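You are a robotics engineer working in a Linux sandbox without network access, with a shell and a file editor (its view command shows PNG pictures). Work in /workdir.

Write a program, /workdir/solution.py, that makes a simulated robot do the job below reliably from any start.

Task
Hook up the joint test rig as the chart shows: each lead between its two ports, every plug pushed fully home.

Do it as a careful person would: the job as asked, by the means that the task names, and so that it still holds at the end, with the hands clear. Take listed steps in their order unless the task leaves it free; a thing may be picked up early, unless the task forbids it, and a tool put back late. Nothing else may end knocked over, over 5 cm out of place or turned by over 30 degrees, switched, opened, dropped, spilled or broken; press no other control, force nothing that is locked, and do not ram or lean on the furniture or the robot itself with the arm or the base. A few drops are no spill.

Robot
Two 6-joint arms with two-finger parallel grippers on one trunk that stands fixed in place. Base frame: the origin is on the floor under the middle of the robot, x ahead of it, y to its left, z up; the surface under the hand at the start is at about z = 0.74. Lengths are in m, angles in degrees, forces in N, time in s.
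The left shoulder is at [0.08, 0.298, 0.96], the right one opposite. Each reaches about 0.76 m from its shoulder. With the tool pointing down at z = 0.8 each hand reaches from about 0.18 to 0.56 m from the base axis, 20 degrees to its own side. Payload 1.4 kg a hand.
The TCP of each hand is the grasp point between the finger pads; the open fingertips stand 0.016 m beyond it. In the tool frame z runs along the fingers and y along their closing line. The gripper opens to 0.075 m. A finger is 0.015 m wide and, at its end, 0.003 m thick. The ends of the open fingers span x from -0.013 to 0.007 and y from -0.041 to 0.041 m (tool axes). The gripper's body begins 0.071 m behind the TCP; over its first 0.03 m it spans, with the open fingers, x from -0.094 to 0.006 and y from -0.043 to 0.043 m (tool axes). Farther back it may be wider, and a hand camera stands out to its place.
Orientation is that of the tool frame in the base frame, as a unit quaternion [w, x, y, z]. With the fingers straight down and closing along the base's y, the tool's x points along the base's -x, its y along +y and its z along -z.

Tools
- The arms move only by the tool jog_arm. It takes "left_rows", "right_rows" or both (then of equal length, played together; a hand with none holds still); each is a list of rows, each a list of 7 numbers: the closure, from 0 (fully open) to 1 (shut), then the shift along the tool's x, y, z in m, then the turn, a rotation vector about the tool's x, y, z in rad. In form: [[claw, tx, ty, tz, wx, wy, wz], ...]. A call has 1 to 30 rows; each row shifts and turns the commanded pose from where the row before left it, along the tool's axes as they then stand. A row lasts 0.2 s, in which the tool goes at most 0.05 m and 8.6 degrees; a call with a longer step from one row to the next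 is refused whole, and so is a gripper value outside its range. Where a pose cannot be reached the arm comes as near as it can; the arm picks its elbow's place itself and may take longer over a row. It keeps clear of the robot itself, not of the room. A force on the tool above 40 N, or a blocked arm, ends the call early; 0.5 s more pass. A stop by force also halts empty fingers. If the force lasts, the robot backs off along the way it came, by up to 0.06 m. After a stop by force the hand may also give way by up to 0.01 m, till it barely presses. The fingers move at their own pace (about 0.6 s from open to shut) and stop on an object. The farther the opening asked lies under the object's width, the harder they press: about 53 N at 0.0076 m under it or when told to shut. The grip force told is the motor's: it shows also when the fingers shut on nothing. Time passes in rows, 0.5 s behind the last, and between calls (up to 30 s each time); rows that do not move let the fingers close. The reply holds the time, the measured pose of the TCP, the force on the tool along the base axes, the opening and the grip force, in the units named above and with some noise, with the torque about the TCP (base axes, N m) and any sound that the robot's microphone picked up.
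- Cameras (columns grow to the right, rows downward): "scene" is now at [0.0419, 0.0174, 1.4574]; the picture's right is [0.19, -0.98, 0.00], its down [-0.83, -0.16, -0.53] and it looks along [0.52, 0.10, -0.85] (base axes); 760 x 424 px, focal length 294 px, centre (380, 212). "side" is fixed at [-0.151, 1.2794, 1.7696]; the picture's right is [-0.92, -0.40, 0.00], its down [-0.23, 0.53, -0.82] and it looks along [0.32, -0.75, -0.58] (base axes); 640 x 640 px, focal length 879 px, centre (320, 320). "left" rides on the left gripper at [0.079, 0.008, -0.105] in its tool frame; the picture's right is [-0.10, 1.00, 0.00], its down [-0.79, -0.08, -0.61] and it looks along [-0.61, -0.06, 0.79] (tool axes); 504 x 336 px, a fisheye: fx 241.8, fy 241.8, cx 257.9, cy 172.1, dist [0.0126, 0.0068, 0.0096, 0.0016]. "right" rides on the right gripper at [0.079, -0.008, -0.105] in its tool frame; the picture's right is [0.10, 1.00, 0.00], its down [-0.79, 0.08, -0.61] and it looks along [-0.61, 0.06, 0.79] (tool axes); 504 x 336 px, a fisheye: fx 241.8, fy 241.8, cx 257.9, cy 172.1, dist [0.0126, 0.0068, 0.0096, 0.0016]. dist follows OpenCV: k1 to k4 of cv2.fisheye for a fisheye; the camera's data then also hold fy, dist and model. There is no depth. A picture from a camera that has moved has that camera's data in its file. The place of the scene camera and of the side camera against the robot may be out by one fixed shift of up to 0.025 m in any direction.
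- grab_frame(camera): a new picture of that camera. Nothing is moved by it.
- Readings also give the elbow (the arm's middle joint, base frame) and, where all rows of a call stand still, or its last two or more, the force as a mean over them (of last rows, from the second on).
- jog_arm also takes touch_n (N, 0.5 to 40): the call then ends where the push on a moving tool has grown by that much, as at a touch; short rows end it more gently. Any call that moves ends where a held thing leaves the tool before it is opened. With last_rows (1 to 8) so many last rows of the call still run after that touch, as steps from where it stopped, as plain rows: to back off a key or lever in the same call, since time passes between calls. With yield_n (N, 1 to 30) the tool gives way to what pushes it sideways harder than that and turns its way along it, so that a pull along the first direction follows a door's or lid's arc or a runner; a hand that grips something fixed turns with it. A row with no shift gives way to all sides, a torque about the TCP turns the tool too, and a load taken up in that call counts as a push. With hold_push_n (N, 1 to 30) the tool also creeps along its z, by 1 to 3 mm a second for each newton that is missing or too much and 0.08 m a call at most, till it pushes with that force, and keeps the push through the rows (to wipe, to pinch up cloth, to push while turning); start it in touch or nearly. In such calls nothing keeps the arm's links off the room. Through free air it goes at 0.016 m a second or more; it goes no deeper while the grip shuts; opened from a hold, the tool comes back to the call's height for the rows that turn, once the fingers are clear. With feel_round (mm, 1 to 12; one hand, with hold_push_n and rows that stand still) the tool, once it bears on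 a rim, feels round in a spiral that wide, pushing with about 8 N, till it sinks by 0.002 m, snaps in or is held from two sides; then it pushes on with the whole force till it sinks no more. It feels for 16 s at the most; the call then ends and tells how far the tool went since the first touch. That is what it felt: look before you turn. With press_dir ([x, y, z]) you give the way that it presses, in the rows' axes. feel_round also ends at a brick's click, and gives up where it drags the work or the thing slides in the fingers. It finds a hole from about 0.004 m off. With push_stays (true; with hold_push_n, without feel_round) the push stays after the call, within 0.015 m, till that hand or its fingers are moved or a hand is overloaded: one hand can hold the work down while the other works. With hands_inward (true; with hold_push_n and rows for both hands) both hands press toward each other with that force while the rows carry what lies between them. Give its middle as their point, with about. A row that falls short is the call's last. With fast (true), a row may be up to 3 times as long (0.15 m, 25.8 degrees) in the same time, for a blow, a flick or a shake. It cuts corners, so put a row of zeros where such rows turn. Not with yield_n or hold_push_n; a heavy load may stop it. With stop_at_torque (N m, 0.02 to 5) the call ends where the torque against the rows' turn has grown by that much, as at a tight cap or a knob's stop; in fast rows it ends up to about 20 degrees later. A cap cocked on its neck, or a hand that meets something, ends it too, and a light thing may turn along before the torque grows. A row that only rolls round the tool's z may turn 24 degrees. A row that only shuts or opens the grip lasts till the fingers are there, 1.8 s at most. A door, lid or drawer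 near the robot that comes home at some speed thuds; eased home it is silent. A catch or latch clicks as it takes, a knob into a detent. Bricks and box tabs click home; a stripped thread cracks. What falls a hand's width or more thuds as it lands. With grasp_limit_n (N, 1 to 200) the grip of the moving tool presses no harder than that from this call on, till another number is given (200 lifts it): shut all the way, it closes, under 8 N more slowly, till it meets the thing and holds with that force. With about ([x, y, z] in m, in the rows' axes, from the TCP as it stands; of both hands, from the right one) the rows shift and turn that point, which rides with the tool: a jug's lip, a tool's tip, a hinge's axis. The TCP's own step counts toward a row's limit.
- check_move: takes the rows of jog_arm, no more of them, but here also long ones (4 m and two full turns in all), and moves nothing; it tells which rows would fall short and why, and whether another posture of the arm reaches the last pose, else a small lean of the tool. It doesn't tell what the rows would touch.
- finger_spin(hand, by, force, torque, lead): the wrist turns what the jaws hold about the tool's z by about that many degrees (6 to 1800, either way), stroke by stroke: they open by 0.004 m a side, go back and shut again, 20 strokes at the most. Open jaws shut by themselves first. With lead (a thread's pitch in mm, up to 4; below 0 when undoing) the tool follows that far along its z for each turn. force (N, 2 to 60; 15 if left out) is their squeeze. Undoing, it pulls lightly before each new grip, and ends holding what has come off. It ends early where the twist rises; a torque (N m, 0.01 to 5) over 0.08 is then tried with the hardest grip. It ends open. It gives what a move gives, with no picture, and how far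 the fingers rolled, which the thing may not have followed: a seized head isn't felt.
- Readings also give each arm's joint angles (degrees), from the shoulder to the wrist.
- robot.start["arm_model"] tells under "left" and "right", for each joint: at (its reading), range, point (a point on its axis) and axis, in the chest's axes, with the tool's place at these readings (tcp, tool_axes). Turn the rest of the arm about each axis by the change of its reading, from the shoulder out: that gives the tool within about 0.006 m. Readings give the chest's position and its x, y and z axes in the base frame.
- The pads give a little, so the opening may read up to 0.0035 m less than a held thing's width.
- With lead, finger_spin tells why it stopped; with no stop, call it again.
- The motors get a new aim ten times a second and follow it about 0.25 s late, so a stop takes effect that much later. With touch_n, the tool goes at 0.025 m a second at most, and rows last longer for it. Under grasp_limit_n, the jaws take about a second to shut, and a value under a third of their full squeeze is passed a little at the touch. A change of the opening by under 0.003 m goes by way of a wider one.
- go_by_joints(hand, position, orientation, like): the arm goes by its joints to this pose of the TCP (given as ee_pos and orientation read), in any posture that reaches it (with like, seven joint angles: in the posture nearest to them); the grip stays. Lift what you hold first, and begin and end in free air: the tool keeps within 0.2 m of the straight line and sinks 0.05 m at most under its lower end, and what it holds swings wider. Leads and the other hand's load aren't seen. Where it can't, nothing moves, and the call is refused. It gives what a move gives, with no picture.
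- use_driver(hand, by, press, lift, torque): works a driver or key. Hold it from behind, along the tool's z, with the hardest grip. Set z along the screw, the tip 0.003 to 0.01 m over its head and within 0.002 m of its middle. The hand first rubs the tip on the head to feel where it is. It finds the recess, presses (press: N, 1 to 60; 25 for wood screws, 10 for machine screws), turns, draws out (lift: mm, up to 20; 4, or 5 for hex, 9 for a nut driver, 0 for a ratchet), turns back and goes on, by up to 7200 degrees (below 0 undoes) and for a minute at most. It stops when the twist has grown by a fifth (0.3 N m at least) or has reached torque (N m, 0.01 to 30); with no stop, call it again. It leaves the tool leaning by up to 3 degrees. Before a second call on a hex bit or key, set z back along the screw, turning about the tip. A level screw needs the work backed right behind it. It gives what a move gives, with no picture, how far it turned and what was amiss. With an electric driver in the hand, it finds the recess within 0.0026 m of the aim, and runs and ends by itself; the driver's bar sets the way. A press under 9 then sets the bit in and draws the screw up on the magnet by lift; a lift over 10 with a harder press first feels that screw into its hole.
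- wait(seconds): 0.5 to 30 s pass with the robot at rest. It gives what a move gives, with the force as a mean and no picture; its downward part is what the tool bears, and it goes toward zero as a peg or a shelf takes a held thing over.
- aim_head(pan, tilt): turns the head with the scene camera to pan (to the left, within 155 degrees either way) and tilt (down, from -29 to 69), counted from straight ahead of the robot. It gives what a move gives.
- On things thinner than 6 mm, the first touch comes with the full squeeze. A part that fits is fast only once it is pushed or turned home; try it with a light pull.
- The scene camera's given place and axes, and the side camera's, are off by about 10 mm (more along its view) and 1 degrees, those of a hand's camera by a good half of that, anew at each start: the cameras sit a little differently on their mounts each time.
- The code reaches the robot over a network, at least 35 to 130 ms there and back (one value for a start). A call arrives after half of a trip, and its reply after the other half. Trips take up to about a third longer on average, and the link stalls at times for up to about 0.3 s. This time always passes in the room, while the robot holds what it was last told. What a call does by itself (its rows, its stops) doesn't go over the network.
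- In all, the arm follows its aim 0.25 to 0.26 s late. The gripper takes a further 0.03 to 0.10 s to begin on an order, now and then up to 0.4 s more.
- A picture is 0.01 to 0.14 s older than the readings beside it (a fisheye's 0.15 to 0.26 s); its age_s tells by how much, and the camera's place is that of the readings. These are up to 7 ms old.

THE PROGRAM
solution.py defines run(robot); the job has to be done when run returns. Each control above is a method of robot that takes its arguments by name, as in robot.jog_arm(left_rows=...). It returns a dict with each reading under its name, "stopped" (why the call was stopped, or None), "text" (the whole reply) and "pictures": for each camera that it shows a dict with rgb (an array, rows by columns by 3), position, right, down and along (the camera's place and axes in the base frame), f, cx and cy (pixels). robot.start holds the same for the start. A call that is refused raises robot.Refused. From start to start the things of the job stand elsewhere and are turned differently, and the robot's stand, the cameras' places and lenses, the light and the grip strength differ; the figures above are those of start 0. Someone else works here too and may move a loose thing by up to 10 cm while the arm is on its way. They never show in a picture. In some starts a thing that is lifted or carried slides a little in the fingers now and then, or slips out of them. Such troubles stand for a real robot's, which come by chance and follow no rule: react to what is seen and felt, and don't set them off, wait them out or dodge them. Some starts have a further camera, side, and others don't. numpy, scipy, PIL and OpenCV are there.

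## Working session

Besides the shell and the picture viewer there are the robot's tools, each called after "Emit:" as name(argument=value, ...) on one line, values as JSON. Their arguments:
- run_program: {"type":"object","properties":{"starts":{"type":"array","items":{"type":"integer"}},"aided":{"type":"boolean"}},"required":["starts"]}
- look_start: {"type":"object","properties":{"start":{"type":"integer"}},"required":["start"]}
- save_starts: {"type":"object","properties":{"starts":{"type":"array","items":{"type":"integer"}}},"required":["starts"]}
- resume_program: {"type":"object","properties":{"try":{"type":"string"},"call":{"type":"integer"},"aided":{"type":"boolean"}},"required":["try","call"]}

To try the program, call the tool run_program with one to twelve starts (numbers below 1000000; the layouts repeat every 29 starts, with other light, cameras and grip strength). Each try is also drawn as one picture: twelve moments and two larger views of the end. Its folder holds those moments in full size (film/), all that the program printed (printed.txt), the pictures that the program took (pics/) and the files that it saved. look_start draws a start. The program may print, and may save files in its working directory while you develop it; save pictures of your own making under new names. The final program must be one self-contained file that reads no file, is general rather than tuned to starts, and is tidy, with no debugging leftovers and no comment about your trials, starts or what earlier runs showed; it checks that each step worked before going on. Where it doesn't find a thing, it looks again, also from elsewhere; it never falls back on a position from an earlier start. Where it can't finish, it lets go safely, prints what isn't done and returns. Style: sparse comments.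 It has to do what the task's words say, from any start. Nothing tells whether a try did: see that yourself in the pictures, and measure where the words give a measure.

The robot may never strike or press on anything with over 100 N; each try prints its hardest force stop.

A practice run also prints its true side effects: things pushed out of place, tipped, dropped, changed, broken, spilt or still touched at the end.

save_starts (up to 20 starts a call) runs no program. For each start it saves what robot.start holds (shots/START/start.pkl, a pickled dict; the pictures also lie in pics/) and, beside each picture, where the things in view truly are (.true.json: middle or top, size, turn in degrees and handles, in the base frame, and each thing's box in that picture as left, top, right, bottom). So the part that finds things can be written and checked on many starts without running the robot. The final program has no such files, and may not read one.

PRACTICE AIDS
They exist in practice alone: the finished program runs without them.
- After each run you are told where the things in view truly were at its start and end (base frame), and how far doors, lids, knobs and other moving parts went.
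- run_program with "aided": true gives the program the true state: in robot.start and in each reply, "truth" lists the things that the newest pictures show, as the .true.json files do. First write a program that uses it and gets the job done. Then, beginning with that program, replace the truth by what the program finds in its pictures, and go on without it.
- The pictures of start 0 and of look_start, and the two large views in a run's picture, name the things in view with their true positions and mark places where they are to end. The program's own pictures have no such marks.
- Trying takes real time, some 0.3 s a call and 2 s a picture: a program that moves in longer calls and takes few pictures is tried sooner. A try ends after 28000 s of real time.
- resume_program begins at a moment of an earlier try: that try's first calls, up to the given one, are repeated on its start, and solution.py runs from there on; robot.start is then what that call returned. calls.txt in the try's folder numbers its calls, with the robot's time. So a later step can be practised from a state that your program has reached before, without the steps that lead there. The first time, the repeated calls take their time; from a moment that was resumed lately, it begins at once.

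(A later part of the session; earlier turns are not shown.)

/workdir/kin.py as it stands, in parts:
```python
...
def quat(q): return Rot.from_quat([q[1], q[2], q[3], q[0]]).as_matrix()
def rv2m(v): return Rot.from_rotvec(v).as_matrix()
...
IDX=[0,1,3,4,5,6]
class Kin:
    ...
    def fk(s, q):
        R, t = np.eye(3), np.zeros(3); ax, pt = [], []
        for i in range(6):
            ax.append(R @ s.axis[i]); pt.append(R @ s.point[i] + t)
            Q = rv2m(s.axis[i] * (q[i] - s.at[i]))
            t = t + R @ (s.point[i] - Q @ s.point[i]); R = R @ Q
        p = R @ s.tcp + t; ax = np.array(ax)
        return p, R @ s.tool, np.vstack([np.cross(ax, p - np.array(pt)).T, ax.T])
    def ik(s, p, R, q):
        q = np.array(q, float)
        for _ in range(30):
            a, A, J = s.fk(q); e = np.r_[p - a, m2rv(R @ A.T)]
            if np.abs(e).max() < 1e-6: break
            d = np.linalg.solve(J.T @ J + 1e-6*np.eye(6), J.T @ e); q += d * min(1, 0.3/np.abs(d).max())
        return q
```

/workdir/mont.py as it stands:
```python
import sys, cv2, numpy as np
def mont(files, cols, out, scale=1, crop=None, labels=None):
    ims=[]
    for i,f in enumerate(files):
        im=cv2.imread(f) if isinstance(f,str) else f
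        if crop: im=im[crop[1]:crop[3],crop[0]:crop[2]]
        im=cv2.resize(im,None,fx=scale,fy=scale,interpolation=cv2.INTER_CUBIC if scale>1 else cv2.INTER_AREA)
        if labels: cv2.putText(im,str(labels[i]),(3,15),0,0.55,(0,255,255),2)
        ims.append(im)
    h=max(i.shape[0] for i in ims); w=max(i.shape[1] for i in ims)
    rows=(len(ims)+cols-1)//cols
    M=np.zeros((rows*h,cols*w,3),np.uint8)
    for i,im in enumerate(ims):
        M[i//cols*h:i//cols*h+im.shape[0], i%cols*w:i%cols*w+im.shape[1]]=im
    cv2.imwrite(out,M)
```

```bash
cd /workdir; cat > an1.py <<'E'
from kin import *
import pickle,sys,glob
d=sorted(glob.glob('runs/*'))[-1]
st=pickle.load(open('shots/3/start.pkl','rb'))
log=pickle.load(open(d+'/log.pkl','rb'))
np.set_printoptions(suppress=True,linewidth=200,precision=2)
last=None
for side,tag,p,R,r in log:
    k=Kin(st,side); q=np.radians(r[side+'_joint angles'])[IDX]
    q=k.ik(np.array(r[side+'_ee_pos']),quat(r[side+'_orientation']),q); qc=k.ik(p,R,q); _,_,J=k.fk(q)
    w=np.r_[r[side+'_ft_force'],r[side+'_torque']]
    if tag[0]=='j':
        j=int(tag[1])
        if tag!=last: print('\n',tag,end=' '); base=q.copy()
        print('%.2f/%.2f'%(np.degrees(qc-base)[j],np.degrees(q-base)[j]),end=' ')
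    else: print(tag,r['clock'],p,(np.array(r[side+'_ee_pos'])*1000).round(1),np.degrees(qc-q),w[:3],(J.T@w))
    last=tag
E
python3 an1.py
```

```text
sync 1.5 [0.28 0.42 1.  ] [ 279.6  419.3 1000.4] [-0.44 -1.08  1.04 -1.06 -1.23 -3.07] [1.8 0.8 0.4] [ 0.05  0.02 -0.5  -0.44 -0.02 -0.04]
sync 3.0 [ 0.28 -0.42  1.  ] [ 279.6 -419.7 1000.2] [-0.42 -1.07  0.99 -0.96 -1.34 -3.15] [ 1.1 -0.9  1.5] [-0.07 -0.27 -0.65 -0.31  0.04 -0.03]
go 5.7 [0.45 0.28 0.84] [438.7 281.7 840.3] [ 0.37  0.83 -0.56 -2.28  0.77  1.12] [-1.5  0.  -0.2] [ 0.03  0.26  0.62  0.38  0.02 -0.01]
wait 7.3 [0.45 0.28 0.84] [443.8 281.7 841.1] [ 0.24  0.74 -0.51 -1.09  0.19  0.42] [-1.4  1.1  0. ] [-0.4   0.2   0.56  0.38  0.18 -0.05]
wait 10.0 [0.45 0.28 0.84] [444.1 281.5 841.2] [ 0.2   0.76 -0.56 -0.96  0.17  0.39] [-1.5 -1.1  0.2] [ 0.47  0.11  0.48  0.34 -0.23  0.04]
wait 14.6 [0.45 0.28 0.84] [444.5 281.2 841.3] [ 0.16  0.7  -0.44 -1.02  0.15  0.35] [-1.7 -0.1 -0.2] [ 0.06  0.28  0.68  0.42 -0.05  0.02]

 j0 0.48/0.00 0.98/0.53 1.48/1.00 1.98/1.50 2.48/1.98 2.98/2.43 3.48/2.93 3.98/3.68 3.48/3.56 2.98/3.36 2.48/2.83 1.98/2.34 1.48/1.91 0.98/1.40 0.48/0.92 -0.02/0.39 -0.52/-0.11 -1.02/-0.57 -2.02/-1.61 -3.02/-2.56 -0.02/-0.26 
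 j1 0.91/0.00 1.41/0.24 1.91/0.94 2.41/1.42 2.91/1.92 3.41/2.45 3.91/3.14 4.41/3.60 3.91/3.59 3.41/3.61 2.91/3.62 2.41/3.45 1.91/3.43 1.41/2.74 0.91/2.39 0.41/1.71 -0.09/1.43 -0.59/0.88 -1.59/-0.09 -2.59/-1.05 0.41/-0.86 
 j2 0.37/0.00 0.87/0.07 1.37/0.75 1.87/1.69 2.37/1.63 2.87/1.82 3.37/2.86 3.87/3.38 3.37/3.40 2.87/3.36 2.37/3.40 1.87/2.63 1.37/2.29 0.87/1.71 0.37/1.30 -0.13/1.11 -0.63/0.37 -1.13/-0.00 -2.13/-1.11 -3.13/-1.72 -0.13/-0.67 
 j3 0.38/0.00 0.88/0.33 1.38/0.52 1.88/1.42 2.38/1.51 2.88/1.76 3.38/2.68 3.88/2.93 3.38/3.05 2.88/3.05 2.38/3.05 1.88/2.86 1.38/2.64 0.88/1.52 0.38/1.53 -0.12/0.77 -0.62/-0.06 -1.12/-0.06 -2.12/-0.88 -3.12/-2.56 -0.12/-1.14 
 j4 0.44/0.00 0.94/0.21 1.44/0.66 1.94/1.23 2.44/1.98 2.94/2.04 3.44/2.65 3.94/3.37 3.44/3.36 2.94/3.26 2.44/2.78 1.94/2.40 1.44/1.83 0.94/1.33 0.44/0.76 -0.06/0.40 -0.56/-0.04 -1.06/-0.67 -2.06/-1.73 -3.06/-2.31 -0.06/-0.53 
 j5 0.74/0.00 1.24/0.55 1.74/1.16 2.24/1.56 2.74/1.99 3.24/2.79 3.74/3.10 4.24/3.63 3.74/3.64 3.24/3.59 2.74/3.30 2.24/2.81 1.74/2.13 1.24/1.93 0.74/1.17 0.24/0.98 -0.26/0.11 -0.76/-0.17 -1.76/-1.48 -2.76/-2.23 0.24/-0.48 go 174.7 [0.48 0.28 0.8 ] [465.9 280.1 798.9] [-0.07  1.24 -1.86 -1.2   0.2   0.57] [-0.8  0.5  0.1] [-0.18  0.12  0.33  0.22  0.07 -0.03]
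table 176.8 [0.48 0.28 0.78] [478.5 279.5 785.9] [-0.05  1.24 -0.51 -0.43  0.2   0.49] [-0.8  0.5  0.7] [-0.18 -0.13  0.16  0.16  0.04 -0.01]
table 178.8 [0.48 0.28 0.76] [483.3 279.2 769.5] [-0.07  1.27  0.35 -0.85  0.17  0.49] [-0.2  0.4  1.9] [-0.14 -0.69 -0.35 -0.03  0.04 -0.04]
table 180.7 [0.48 0.28 0.75] [484.7 279.  759.4] [-0.09  1.13  0.55 -0.8   0.16  0.47] [ 0.2 -0.3  1.3] [ 0.12 -0.54 -0.38 -0.11 -0.05  0.01]
table 182.6 [0.48 0.28 0.74] [484.5 278.9 753. ] [-0.1   1.72  0.64 -1.59  0.16  0.46] [-2.2 -0.5  6.6] [ 0.28 -2.21 -0.69  0.1  -0.07 -0.01]
table 184.4 [0.48 0.28 0.73] [484.5 278.9 752.5] [-0.1   3.29  0.73 -3.24  0.16  0.46] [-5.6  0.8 11. ] [-0.16 -3.18 -0.22  0.72  0.13 -0.11]
table 186.3 [0.48 0.28 0.72] [484.4 279.  752. ] [-0.09  4.91  0.7  -4.83  0.17  0.47] [-8.6  1.4 20. ] [-0.38 -6.15 -1.08  0.89  0.17 -0.08]
table 188.1 [0.48 0.28 0.71] [484.6 279.2 751.5] [-0.06  6.53  0.67 -6.42  0.18  0.5 ] [-12.3   1.7  26.8] [-0.42 -8.14 -1.19  1.32  0.21 -0.12]
table 190.0 [0.48 0.28 0.7 ] [482.6 279.2 747. ] [-0.06  7.62  0.54 -7.97  0.2   0.48] [-17.1   0.8  32.8] [ 0.01 -9.45 -0.49  2.12  0.08 -0.04]
table 191.2 [0.48 0.28 0.69] [484.5 278.  753. ] [-0.13 10.33  0.27 -9.82  0.34  0.27] [-2.3 -1.1  5.6] [ 0.51 -1.78 -0.4   0.19 -0.24  0.08]
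table 193.2 [0.48 0.28 0.71] [476.8 278.  755. ] [-0.15  7.39  0.79 -9.25  0.44  0.33] [ 0.7  1.4 -1.4] [-0.57  0.42  0.06 -0.08  0.19 -0.07]
table 195.3 [0.48 0.28 0.73] [473.9 278.4 772.8] [-0.11  6.91  1.08 -9.43  0.48  0.36] [-0.2 -0.3 -0.4] [ 0.13  0.14  0.12  0.02 -0.04  0.01]
table 197.4 [0.48 0.28 0.75] [474.4 278.7 792.4] [-0.11  6.31  1.97 -9.73  0.34  0.27] [-0.4 -0.6 -1.3] [ 0.25  0.56  0.46  0.14 -0.08  0.03]
table 199.6 [0.48 0.28 0.78] [474.9 278.5 822. ] [ -0.13   5.33   3.37 -10.25   0.34   0.25] [-0.5  0.  -1.3] [-0.03  0.57  0.53  0.18  0.03  0.03]
face 202.3 [0.5  0.23 0.79] [501.7 231.6 845.3] [ 0.42  7.03  3.85 -9.88  0.75  0.99] [-1.8  0.  -0.1] [ 0.13  0.22  0.61  0.4  -0.04 -0.01]
face 204.4 [0.52 0.23 0.79] [520.5 229.3 845.9] [ 0.07  6.92  3.46 -9.27  0.59  0.68] [-2.9  1.2  0.5] [-0.38  0.13  0.87  0.69  0.14 -0.02]
face 206.2 [0.53 0.23 0.79] [531.1 228.3 846.1] [-0.09  6.56  3.78 -9.26  0.39  0.45] [-1.9  0.9 -0.3] [-0.28  0.33  0.71  0.46  0.1  -0.05]
face 208.1 [0.54 0.23 0.79] [541.1 227.7 846.6] [-0.16  6.37  3.91 -9.2   0.34  0.27] [-2.7  0.3 -0.1] [ 0.05  0.37  0.91  0.66 -0.06  0.01]
face 210.0 [0.55 0.23 0.79] [543.5 227.5 847.4] [ -0.28   6.6    3.8  -10.87   0.41   0.2 ] [-4.2 -0.5  0.6] [ 0.57  0.15  1.07  0.9  -0.18  0.  ]
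face 211.8 [0.56 0.23 0.79] [544.2 227.5 847.8] [ -0.47   6.72   3.85 -13.07   0.27  -0.02] [-7.2  0.4  2.4] [ 0.31 -0.37  1.46  1.54 -0.04 -0.02]
face 213.5 [0.57 0.23 0.79] [544.9 227.6 848.3] [ -0.59   6.83   3.83 -15.17   0.29  -0.09] [-9.   0.3  4.4] [ 0.48 -1.11  1.4   1.93 -0.12  0.01]
face 215.3 [0.58 0.23 0.79] [545.5 227.9 849.2] [ -0.72   6.71   4.29 -17.74   0.22  -0.16] [-10.6   0.6   7. ] [ 0.42 -2.22  1.05  2.24 -0.12  0.03]
face 217.2 [0.59 0.23 0.79] [546.  227.9 849.9] [ -0.81   6.68   4.46 -19.96   0.37  -0.2 ] [-12.7   0.9   6.4] [ 0.43 -1.71  1.77  2.84 -0.14  0.02]
face 219.0 [0.6  0.23 0.79] [546.5 228.  850.4] [ -0.88   6.6    4.57 -22.09   0.5   -0.34] [-14.2   0.3   7.4] [ 0.79 -2.06  1.79  3.21 -0.25  0.08]
face 220.9 [0.61 0.23 0.79] [547.1 228.1 851. ] [ -0.95   6.44   4.82 -24.25   0.64  -0.35] [-16.    1.    7.7] [ 0.6  -2.02  2.09  3.73 -0.2   0.03]
face 223.3 [0.58 0.23 0.79] [545.6 228.1 849.4] [ -0.49   5.53   6.59 -19.93   0.94   0.18] [-5.6 -1.2  8.8] [ 0.96 -3.63 -0.96  0.97 -0.28  0.08]
face 225.4 [0.55 0.23 0.79] [542.7 227.4 844.1] [ -0.14   5.07   6.04 -13.27   1.     0.53] [0.  0.2 5.6] [-0.13 -2.66 -1.67 -0.33  0.04  0.03]
face 228.1 [0.5  0.23 0.79] [499.6 231.2 831.6] [  0.28   4.51   5.06 -10.85   0.57   0.81] [ 2.3  0.2 -1.1] [-0.22  0.21 -0.44 -0.44  0.08 -0.04]
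```

```bash
cd /workdir; cat > an2.py <<'E'
from kin import *
import pickle,sys,glob
d=sorted(glob.glob('runs/*'))[-1]
st=pickle.load(open('shots/3/start.pkl','rb'))
log=pickle.load(open(d+'/log.pkl','rb'))
np.set_printoptions(suppress=True,linewidth=200,precision=2)
last=None
for side,tag,p,R,r in log:
    k=Kin(st,side); q=np.radians(r[side+'_joint angles'])[IDX]
    qc=k.ik(p,R,q)
    if tag in('j2','j3'): print(tag,np.degrees(qc),np.degrees(q),r[side+'_ee_pos'],r[side+'_elbow'])
E
python3 an2.py; sed -n 1,6p runs/005_start3/calls.txt | cut -c1-200
```

```text
j2 [  3.19  20.67 114.8   20.08  91.34   2.89] [  3.   19.8 114.4  20.3  91.2   2.6] [0.4498, 0.2811, 0.8442] [0.1703, 0.2944, 1.2073]
j2 [  3.19  20.67 115.3   20.08  91.34   2.89] [  3.   19.8 114.5  20.3  91.2   2.6] [0.4496, 0.281, 0.844] [0.1703, 0.2944, 1.2073]
j2 [  3.19  20.67 115.8   20.08  91.34   2.89] [  3.1  19.9 115.1  20.3  91.2   2.6] [0.4456, 0.2811, 0.841] [0.1703, 0.2944, 1.2073]
j2 [  3.19  20.67 116.3   20.08  91.34   2.89] [  3.1  19.9 116.   20.2  91.2   2.6] [0.4401, 0.2813, 0.8366] [0.1703, 0.2944, 1.2073]
j2 [  3.19  20.67 116.8   20.08  91.34   2.89] [  3.1  19.9 116.   20.2  91.2   2.6] [0.4399, 0.2812, 0.8364] [0.1725, 0.2958, 1.2093]
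j2 [  3.19  20.67 117.3   20.08  91.34   2.89] [  3.   19.9 116.3  20.2  91.2   2.6] [0.438, 0.2813, 0.8351] [0.1725, 0.2958, 1.2093]
j2 [  3.19  20.67 117.8   20.08  91.34   2.89] [  3.   19.9 117.2  20.2  91.2   2.6] [0.4325, 0.2818, 0.831] [0.1725, 0.2958, 1.2093]
j2 [  3.19  20.67 118.3   20.08  91.34   2.89] [  3.1  19.9 117.8  20.2  91.2   2.6] [0.4284, 0.2816, 0.8282] [0.1725, 0.2958, 1.2093]
j2 [  3.19  20.67 117.8   20.08  91.34   2.89] [  3.   19.9 117.8  20.2  91.2   2.6] [0.4284, 0.2819, 0.8281] [0.1725, 0.2958, 1.2093]
j2 [  3.19  20.67 117.3   20.08  91.34   2.89] [  3.1  19.9 117.8  20.2  91.2   2.6] [0.4285, 0.2816, 0.8282] [0.1725, 0.2958, 1.2093]
j2 [  3.19  20.67 116.8   20.08  91.34   2.89] [  3.1  19.9 117.7  20.2  91.2   2.6] [0.4288, 0.2815, 0.8283] [0.1725, 0.2958, 1.2093]
j2 [  3.19  20.67 116.3   20.08  91.34   2.89] [  3.1  19.9 117.   20.2  91.2   2.6] [0.4336, 0.2812, 0.8317] [0.1725, 0.2958, 1.2093]
j2 [  3.19  20.67 115.8   20.08  91.34   2.89] [  3.1  19.9 116.7  20.2  91.2   2.6] [0.435, 0.2812, 0.8328] [0.1725, 0.2958, 1.2093]
j2 [  3.19  20.67 115.3   20.08  91.34   2.89] [  3.1  19.9 116.   20.2  91.2   2.6] [0.4397, 0.281, 0.836] [0.1725, 0.2958, 1.2093]
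j2 [  3.19  20.67 114.8   20.08  91.34   2.89] [  3.1  20.  115.7  20.2  91.2   2.6] [0.4417, 0.2809, 0.8374] [0.1725, 0.2958, 1.2093]
j2 [  3.19  20.67 114.3   20.08  91.34   2.89] [  3.1  20.  115.5  20.2  91.2   2.6] [0.4436, 0.2809, 0.8387] [0.1725, 0.2958, 1.2093]
j2 [  3.19  20.67 113.8   20.08  91.34   2.89] [  3.1  20.  114.8  20.2  91.2   2.6] [0.4474, 0.2806, 0.8415] [0.1725, 0.2958, 1.2093]
j2 [  3.19  20.67 113.3   20.08  91.34   2.89] [  3.1  20.  114.5  20.2  91.2   2.6] [0.45, 0.2804, 0.8436] [0.1725, 0.2958, 1.2093]
j2 [  3.19  20.67 112.3   20.08  91.34   2.89] [  3.1  20.  113.3  20.2  91.2   2.6] [0.4574, 0.28, 0.8491] [0.1725, 0.2958, 1.2093]
j2 [  3.19  20.67 111.3   20.08  91.34   2.89] [  3.1  20.  112.7  20.2  91.2   2.6] [0.4611, 0.2798, 0.8521] [0.1725, 0.2958, 1.2093]
j2 [  3.19  20.67 114.3   20.08  91.34   2.89] [  3.1  20.  113.8  20.2  91.2   2.6] [0.4541, 0.2803, 0.8466] [0.1725, 0.2958, 1.2093]
j3 [  3.19  20.67 114.3   20.58  91.34   2.89] [  3.1  20.  113.8  20.2  91.2   2.6] [0.454, 0.2799, 0.8465] [0.1725, 0.2958, 1.2093]
j3 [  3.19  20.67 114.3   21.08  91.34   2.89] [  3.1  20.  113.9  20.5  91.2   2.6] [0.4526, 0.2801, 0.8459] [0.1725, 0.2958, 1.2093]
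j3 [  3.19  20.67 114.3   21.58  91.34   2.89] [  3.1  20.  113.9  20.8  91.2   2.6] [0.4514, 0.2804, 0.8454] [0.1725, 0.2958, 1.2093]
j3 [  3.19  20.67 114.3   22.08  91.34   2.89] [  3.1  20.  113.9  21.6  91.2   2.6] [0.4476, 0.2802, 0.8444] [0.1725, 0.2958, 1.2093]
j3 [  3.19  20.67 114.3   22.58  91.34   2.89] [  3.1  20.  113.9  21.8  91.2   2.6] [0.4465, 0.2806, 0.8442] [0.1725, 0.2958, 1.2093]
j3 [  3.19  20.67 114.3   23.08  91.34   2.89] [  3.1  20.  113.9  22.   91.2   2.6] [0.4461, 0.2802, 0.8439] [0.1725, 0.2958, 1.2093]
j3 [  3.19  20.67 114.3   23.58  91.34   2.89] [  3.1  20.  113.9  22.9  91.2   2.7] [0.4423, 0.2807, 0.8428] [0.1725, 0.2958, 1.2093]
j3 [  3.19  20.67 114.3   24.08  91.34   2.89] [  3.2  20.  114.   23.   91.2   2.6] [0.4414, 0.2805, 0.8427] [0.1725, 0.2958, 1.2093]
j3 [  3.19  20.67 114.3   23.58  91.34   2.89] [  3.1  20.  114.   23.3  91.2   2.6] [0.4401, 0.2809, 0.8421] [0.1725, 0.2958, 1.2093]
j3 [  3.19  20.67 114.3   23.08  91.34   2.89] [  3.2  20.1 114.   23.3  91.2   2.6] [0.4401, 0.2806, 0.8421] [0.1725, 0.2958, 1.2093]
j3 [  3.19  20.67 114.3   22.58  91.34   2.89] [  3.1  20.1 114.   23.3  91.2   2.7] [0.4402, 0.2809, 0.8421] [0.1725, 0.2958, 1.2093]
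j3 [  3.19  20.67 114.3   22.08  91.34   2.89] [  3.2  20.1 114.   23.2  91.2   2.6] [0.4403, 0.2806, 0.842] [0.1725, 0.2958, 1.2093]
j3 [  3.19  20.67 114.3   21.58  91.34   2.89] [  3.1  20.1 114.   22.8  91.2   2.7] [0.442, 0.2807, 0.8427] [0.1725, 0.2958, 1.2093]
j3 [  3.19  20.67 114.3   21.08  91.34   2.89] [  3.1  20.1 114.   21.8  91.2   2.6] [0.4461, 0.2805, 0.8436] [0.1725, 0.2958, 1.2093]
j3 [  3.19  20.67 114.3   20.58  91.34   2.89] [  3.2  20.1 114.   21.7  91.2   2.6] [0.4463, 0.2801, 0.8436] [0.1725, 0.2958, 1.2093]
j3 [  3.19  20.67 114.3   20.08  91.34   2.89] [  3.2  20.1 114.   21.   91.2   2.6] [0.4494, 0.2799, 0.8441] [0.1725, 0.2958, 1.2093]
j3 [  3.19  20.67 114.3   19.58  91.34   2.89] [  3.1  20.1 114.   20.2  91.2   2.6] [0.4528, 0.28, 0.8448] [0.1725, 0.2958, 1.2093]
j3 [  3.19  20.67 114.3   19.08  91.34   2.89] [  3.2  20.1 114.   20.1  91.2   2.6] [0.4528, 0.2797, 0.8448] [0.1722, 0.2918, 1.2083]
j3 [  3.19  20.67 114.3   18.08  91.34   2.89] [  3.1  20.1 114.   19.3  91.2   2.6] [0.4562, 0.2799, 0.8459] [0.1722, 0.2918, 1.2083]
j3 [  3.19  20.67 114.3   17.08  91.34   2.89] [  3.2  20.1 114.   17.7  91.3   2.6] [0.4625, 0.2792, 0.8479] [0.1722, 0.2918, 1.2083]
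j3 [  3.19  20.67 114.3   20.08  91.34   2.89] [  3.1  20.1 114.   19.1  91.2   2.6] [0.4568, 0.2797, 0.8461] [0.1722, 0.2918, 1.2083]
1 1.5 s go_by_joints
2 3.0 s go_by_joints
3 5.7 s jog_arm
4 7.3 s wait
5 10.0 s wait
6 14.6 s wait
```

```bash
cd /workdir; cat > geo1.py <<'E'
from kin import *
import pickle,cv2
from mont import mont
ims=[]
for i,side,y in [(18,'left',0.0375),(10,'left',0.0375),(16,'left',0.0375)]:
    st=pickle.load(open(f'shots/{i}/start.pkl','rb')); p=st['pictures']['side']
    T=np.array(st[side+'_ee_pos']); R=quat(st[side+'_orientation'])
    s=4
    X,Z=np.meshgrid(np.arange(-110,40,1/s),np.arange(-110,40,1/s))
    P=T+ (np.stack([X/1000,0*X+y,Z/1000],-1))@R.T
    d=P-p['position']; u=p['cx']+p['f']*(d@p['right'])/(d@p['along']); v=p['cy']+p['f']*(d@p['down'])/(d@p['along'])
    im=cv2.remap(p['rgb'][...,::-1],u.astype('f4'),v.astype('f4'),cv2.INTER_CUBIC)
    im=(255*(im/255.)**0.6).astype('u1')
    for g in range(-110,40,10):
        c=(0,0,255) if g==0 else (0,200,200)
        for h in range(-110,40,10): cv2.circle(im,((g+110)*s,(h+110)*s),1+(g==0 and h==0)*2,c,-1)
    ims.append(im)
mont(ims,3,'v/a.png')
E
python3 geo1.py
```

```text
(no output)
```

View /workdir/v/a.png

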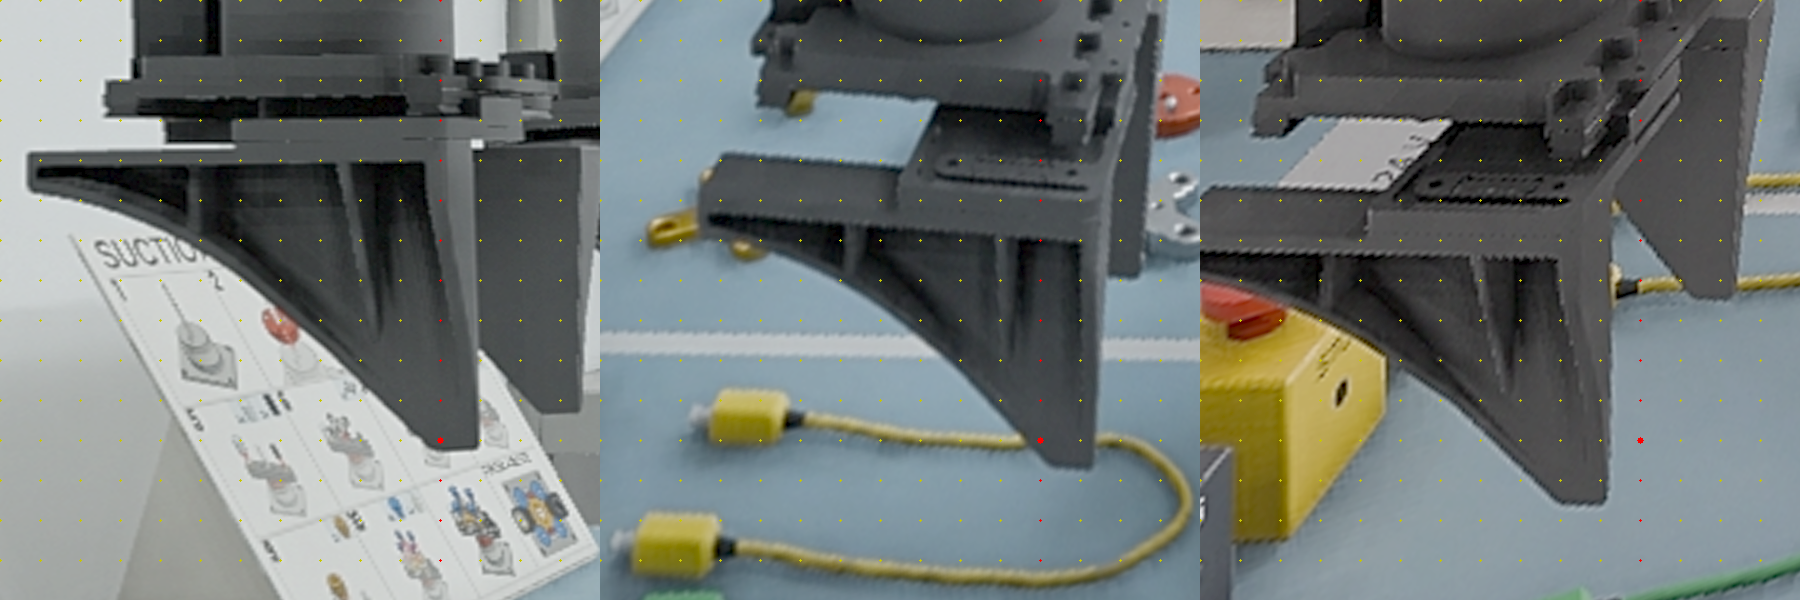

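```bash
cd /workdir; cat > geo2.py <<'E'
from kin import *
import pickle,cv2,json
from scipy.optimize import least_squares
from mont import mont
def proj(p,P):
    d=P-p['position']; z=d@p['along']; return np.stack([p['cx']-.5+p['f']*(d@p['right'])/z,p['cy']-.5+p['f']*(d@p['down'])/z],-1)
def side(i):
    p=pickle.load(open(f'shots/{i}/start.pkl','rb'))['pictures']['side']
    th=json.load(open(f'shots/{i}/pics/000_side.true.json'))['things']
    pl=[t for t in th if 'plug' in t['name'] and 'box' in t]
    def adj(x):
        R=rv2m(x[3:]); q=dict(p); q['position']=p['position']+x[:3]
        for k in ('right','down','along'): q[k]=R@p[k]
        return q
    def res(x):
        q=adj(x); r=[]
        for t in pl:
            b=t['box']; r+=list(proj(q,np.array(t['centre']))+.5-[(b[0]+b[2])/2,(b[1]+b[3])/2])
        return np.r_[r,x[:3]/0.02,x[3:]/0.02]
    return adj(least_squares(res,np.zeros(6),loss='soft_l1').x),pl
if __name__=='__main__':
    ims=[]
    for col in ['orange','green','grey','yellow','blue']:
        c=[]
        for i in range(29):
            q,pl=side(i)
            for t in pl:
                if t['name'].startswith(col) and t['tilt']==90:
                    a=np.radians(t['yaw']+90); e=np.array([np.cos(a),np.sin(a),0]); d=t['centre']-q['position']; D=np.linalg.norm(d)
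                    c.append((D+abs(d@e)*2,i,t,q,e,d/D))
        c.sort(key=lambda k:k[0])
        for _,i,t,q,e,d in c[:3]:
            f=np.cross(d,e); f/=np.linalg.norm(f); f*=np.sign(f[2]); s=8
            X,Y=np.meshgrid(np.arange(-32,32,1/s),np.arange(16,-16,-1/s))
            uv=proj(q,t['centre']+X[...,None]/1000*e+Y[...,None]/1000*f).astype('f4')
            im=cv2.remap(q['rgb'][...,::-1],uv[...,0],uv[...,1],cv2.INTER_CUBIC)
            for g in range(-30,31,5):
                for h in range(-15,16,5): cv2.circle(im,((g+32)*s,(h+16)*s),1+(g==0 and h==0),(0,0,255),-1)
            cv2.putText(im,'%d el %d'%(i,np.degrees(np.arcsin(-d[2]))),(3,15),0,.5,(255,255,255))
            ims.append(im)
    mont(ims,3,'v/a.png')
E
python3 geo2.py
```

```text
(no output)
```

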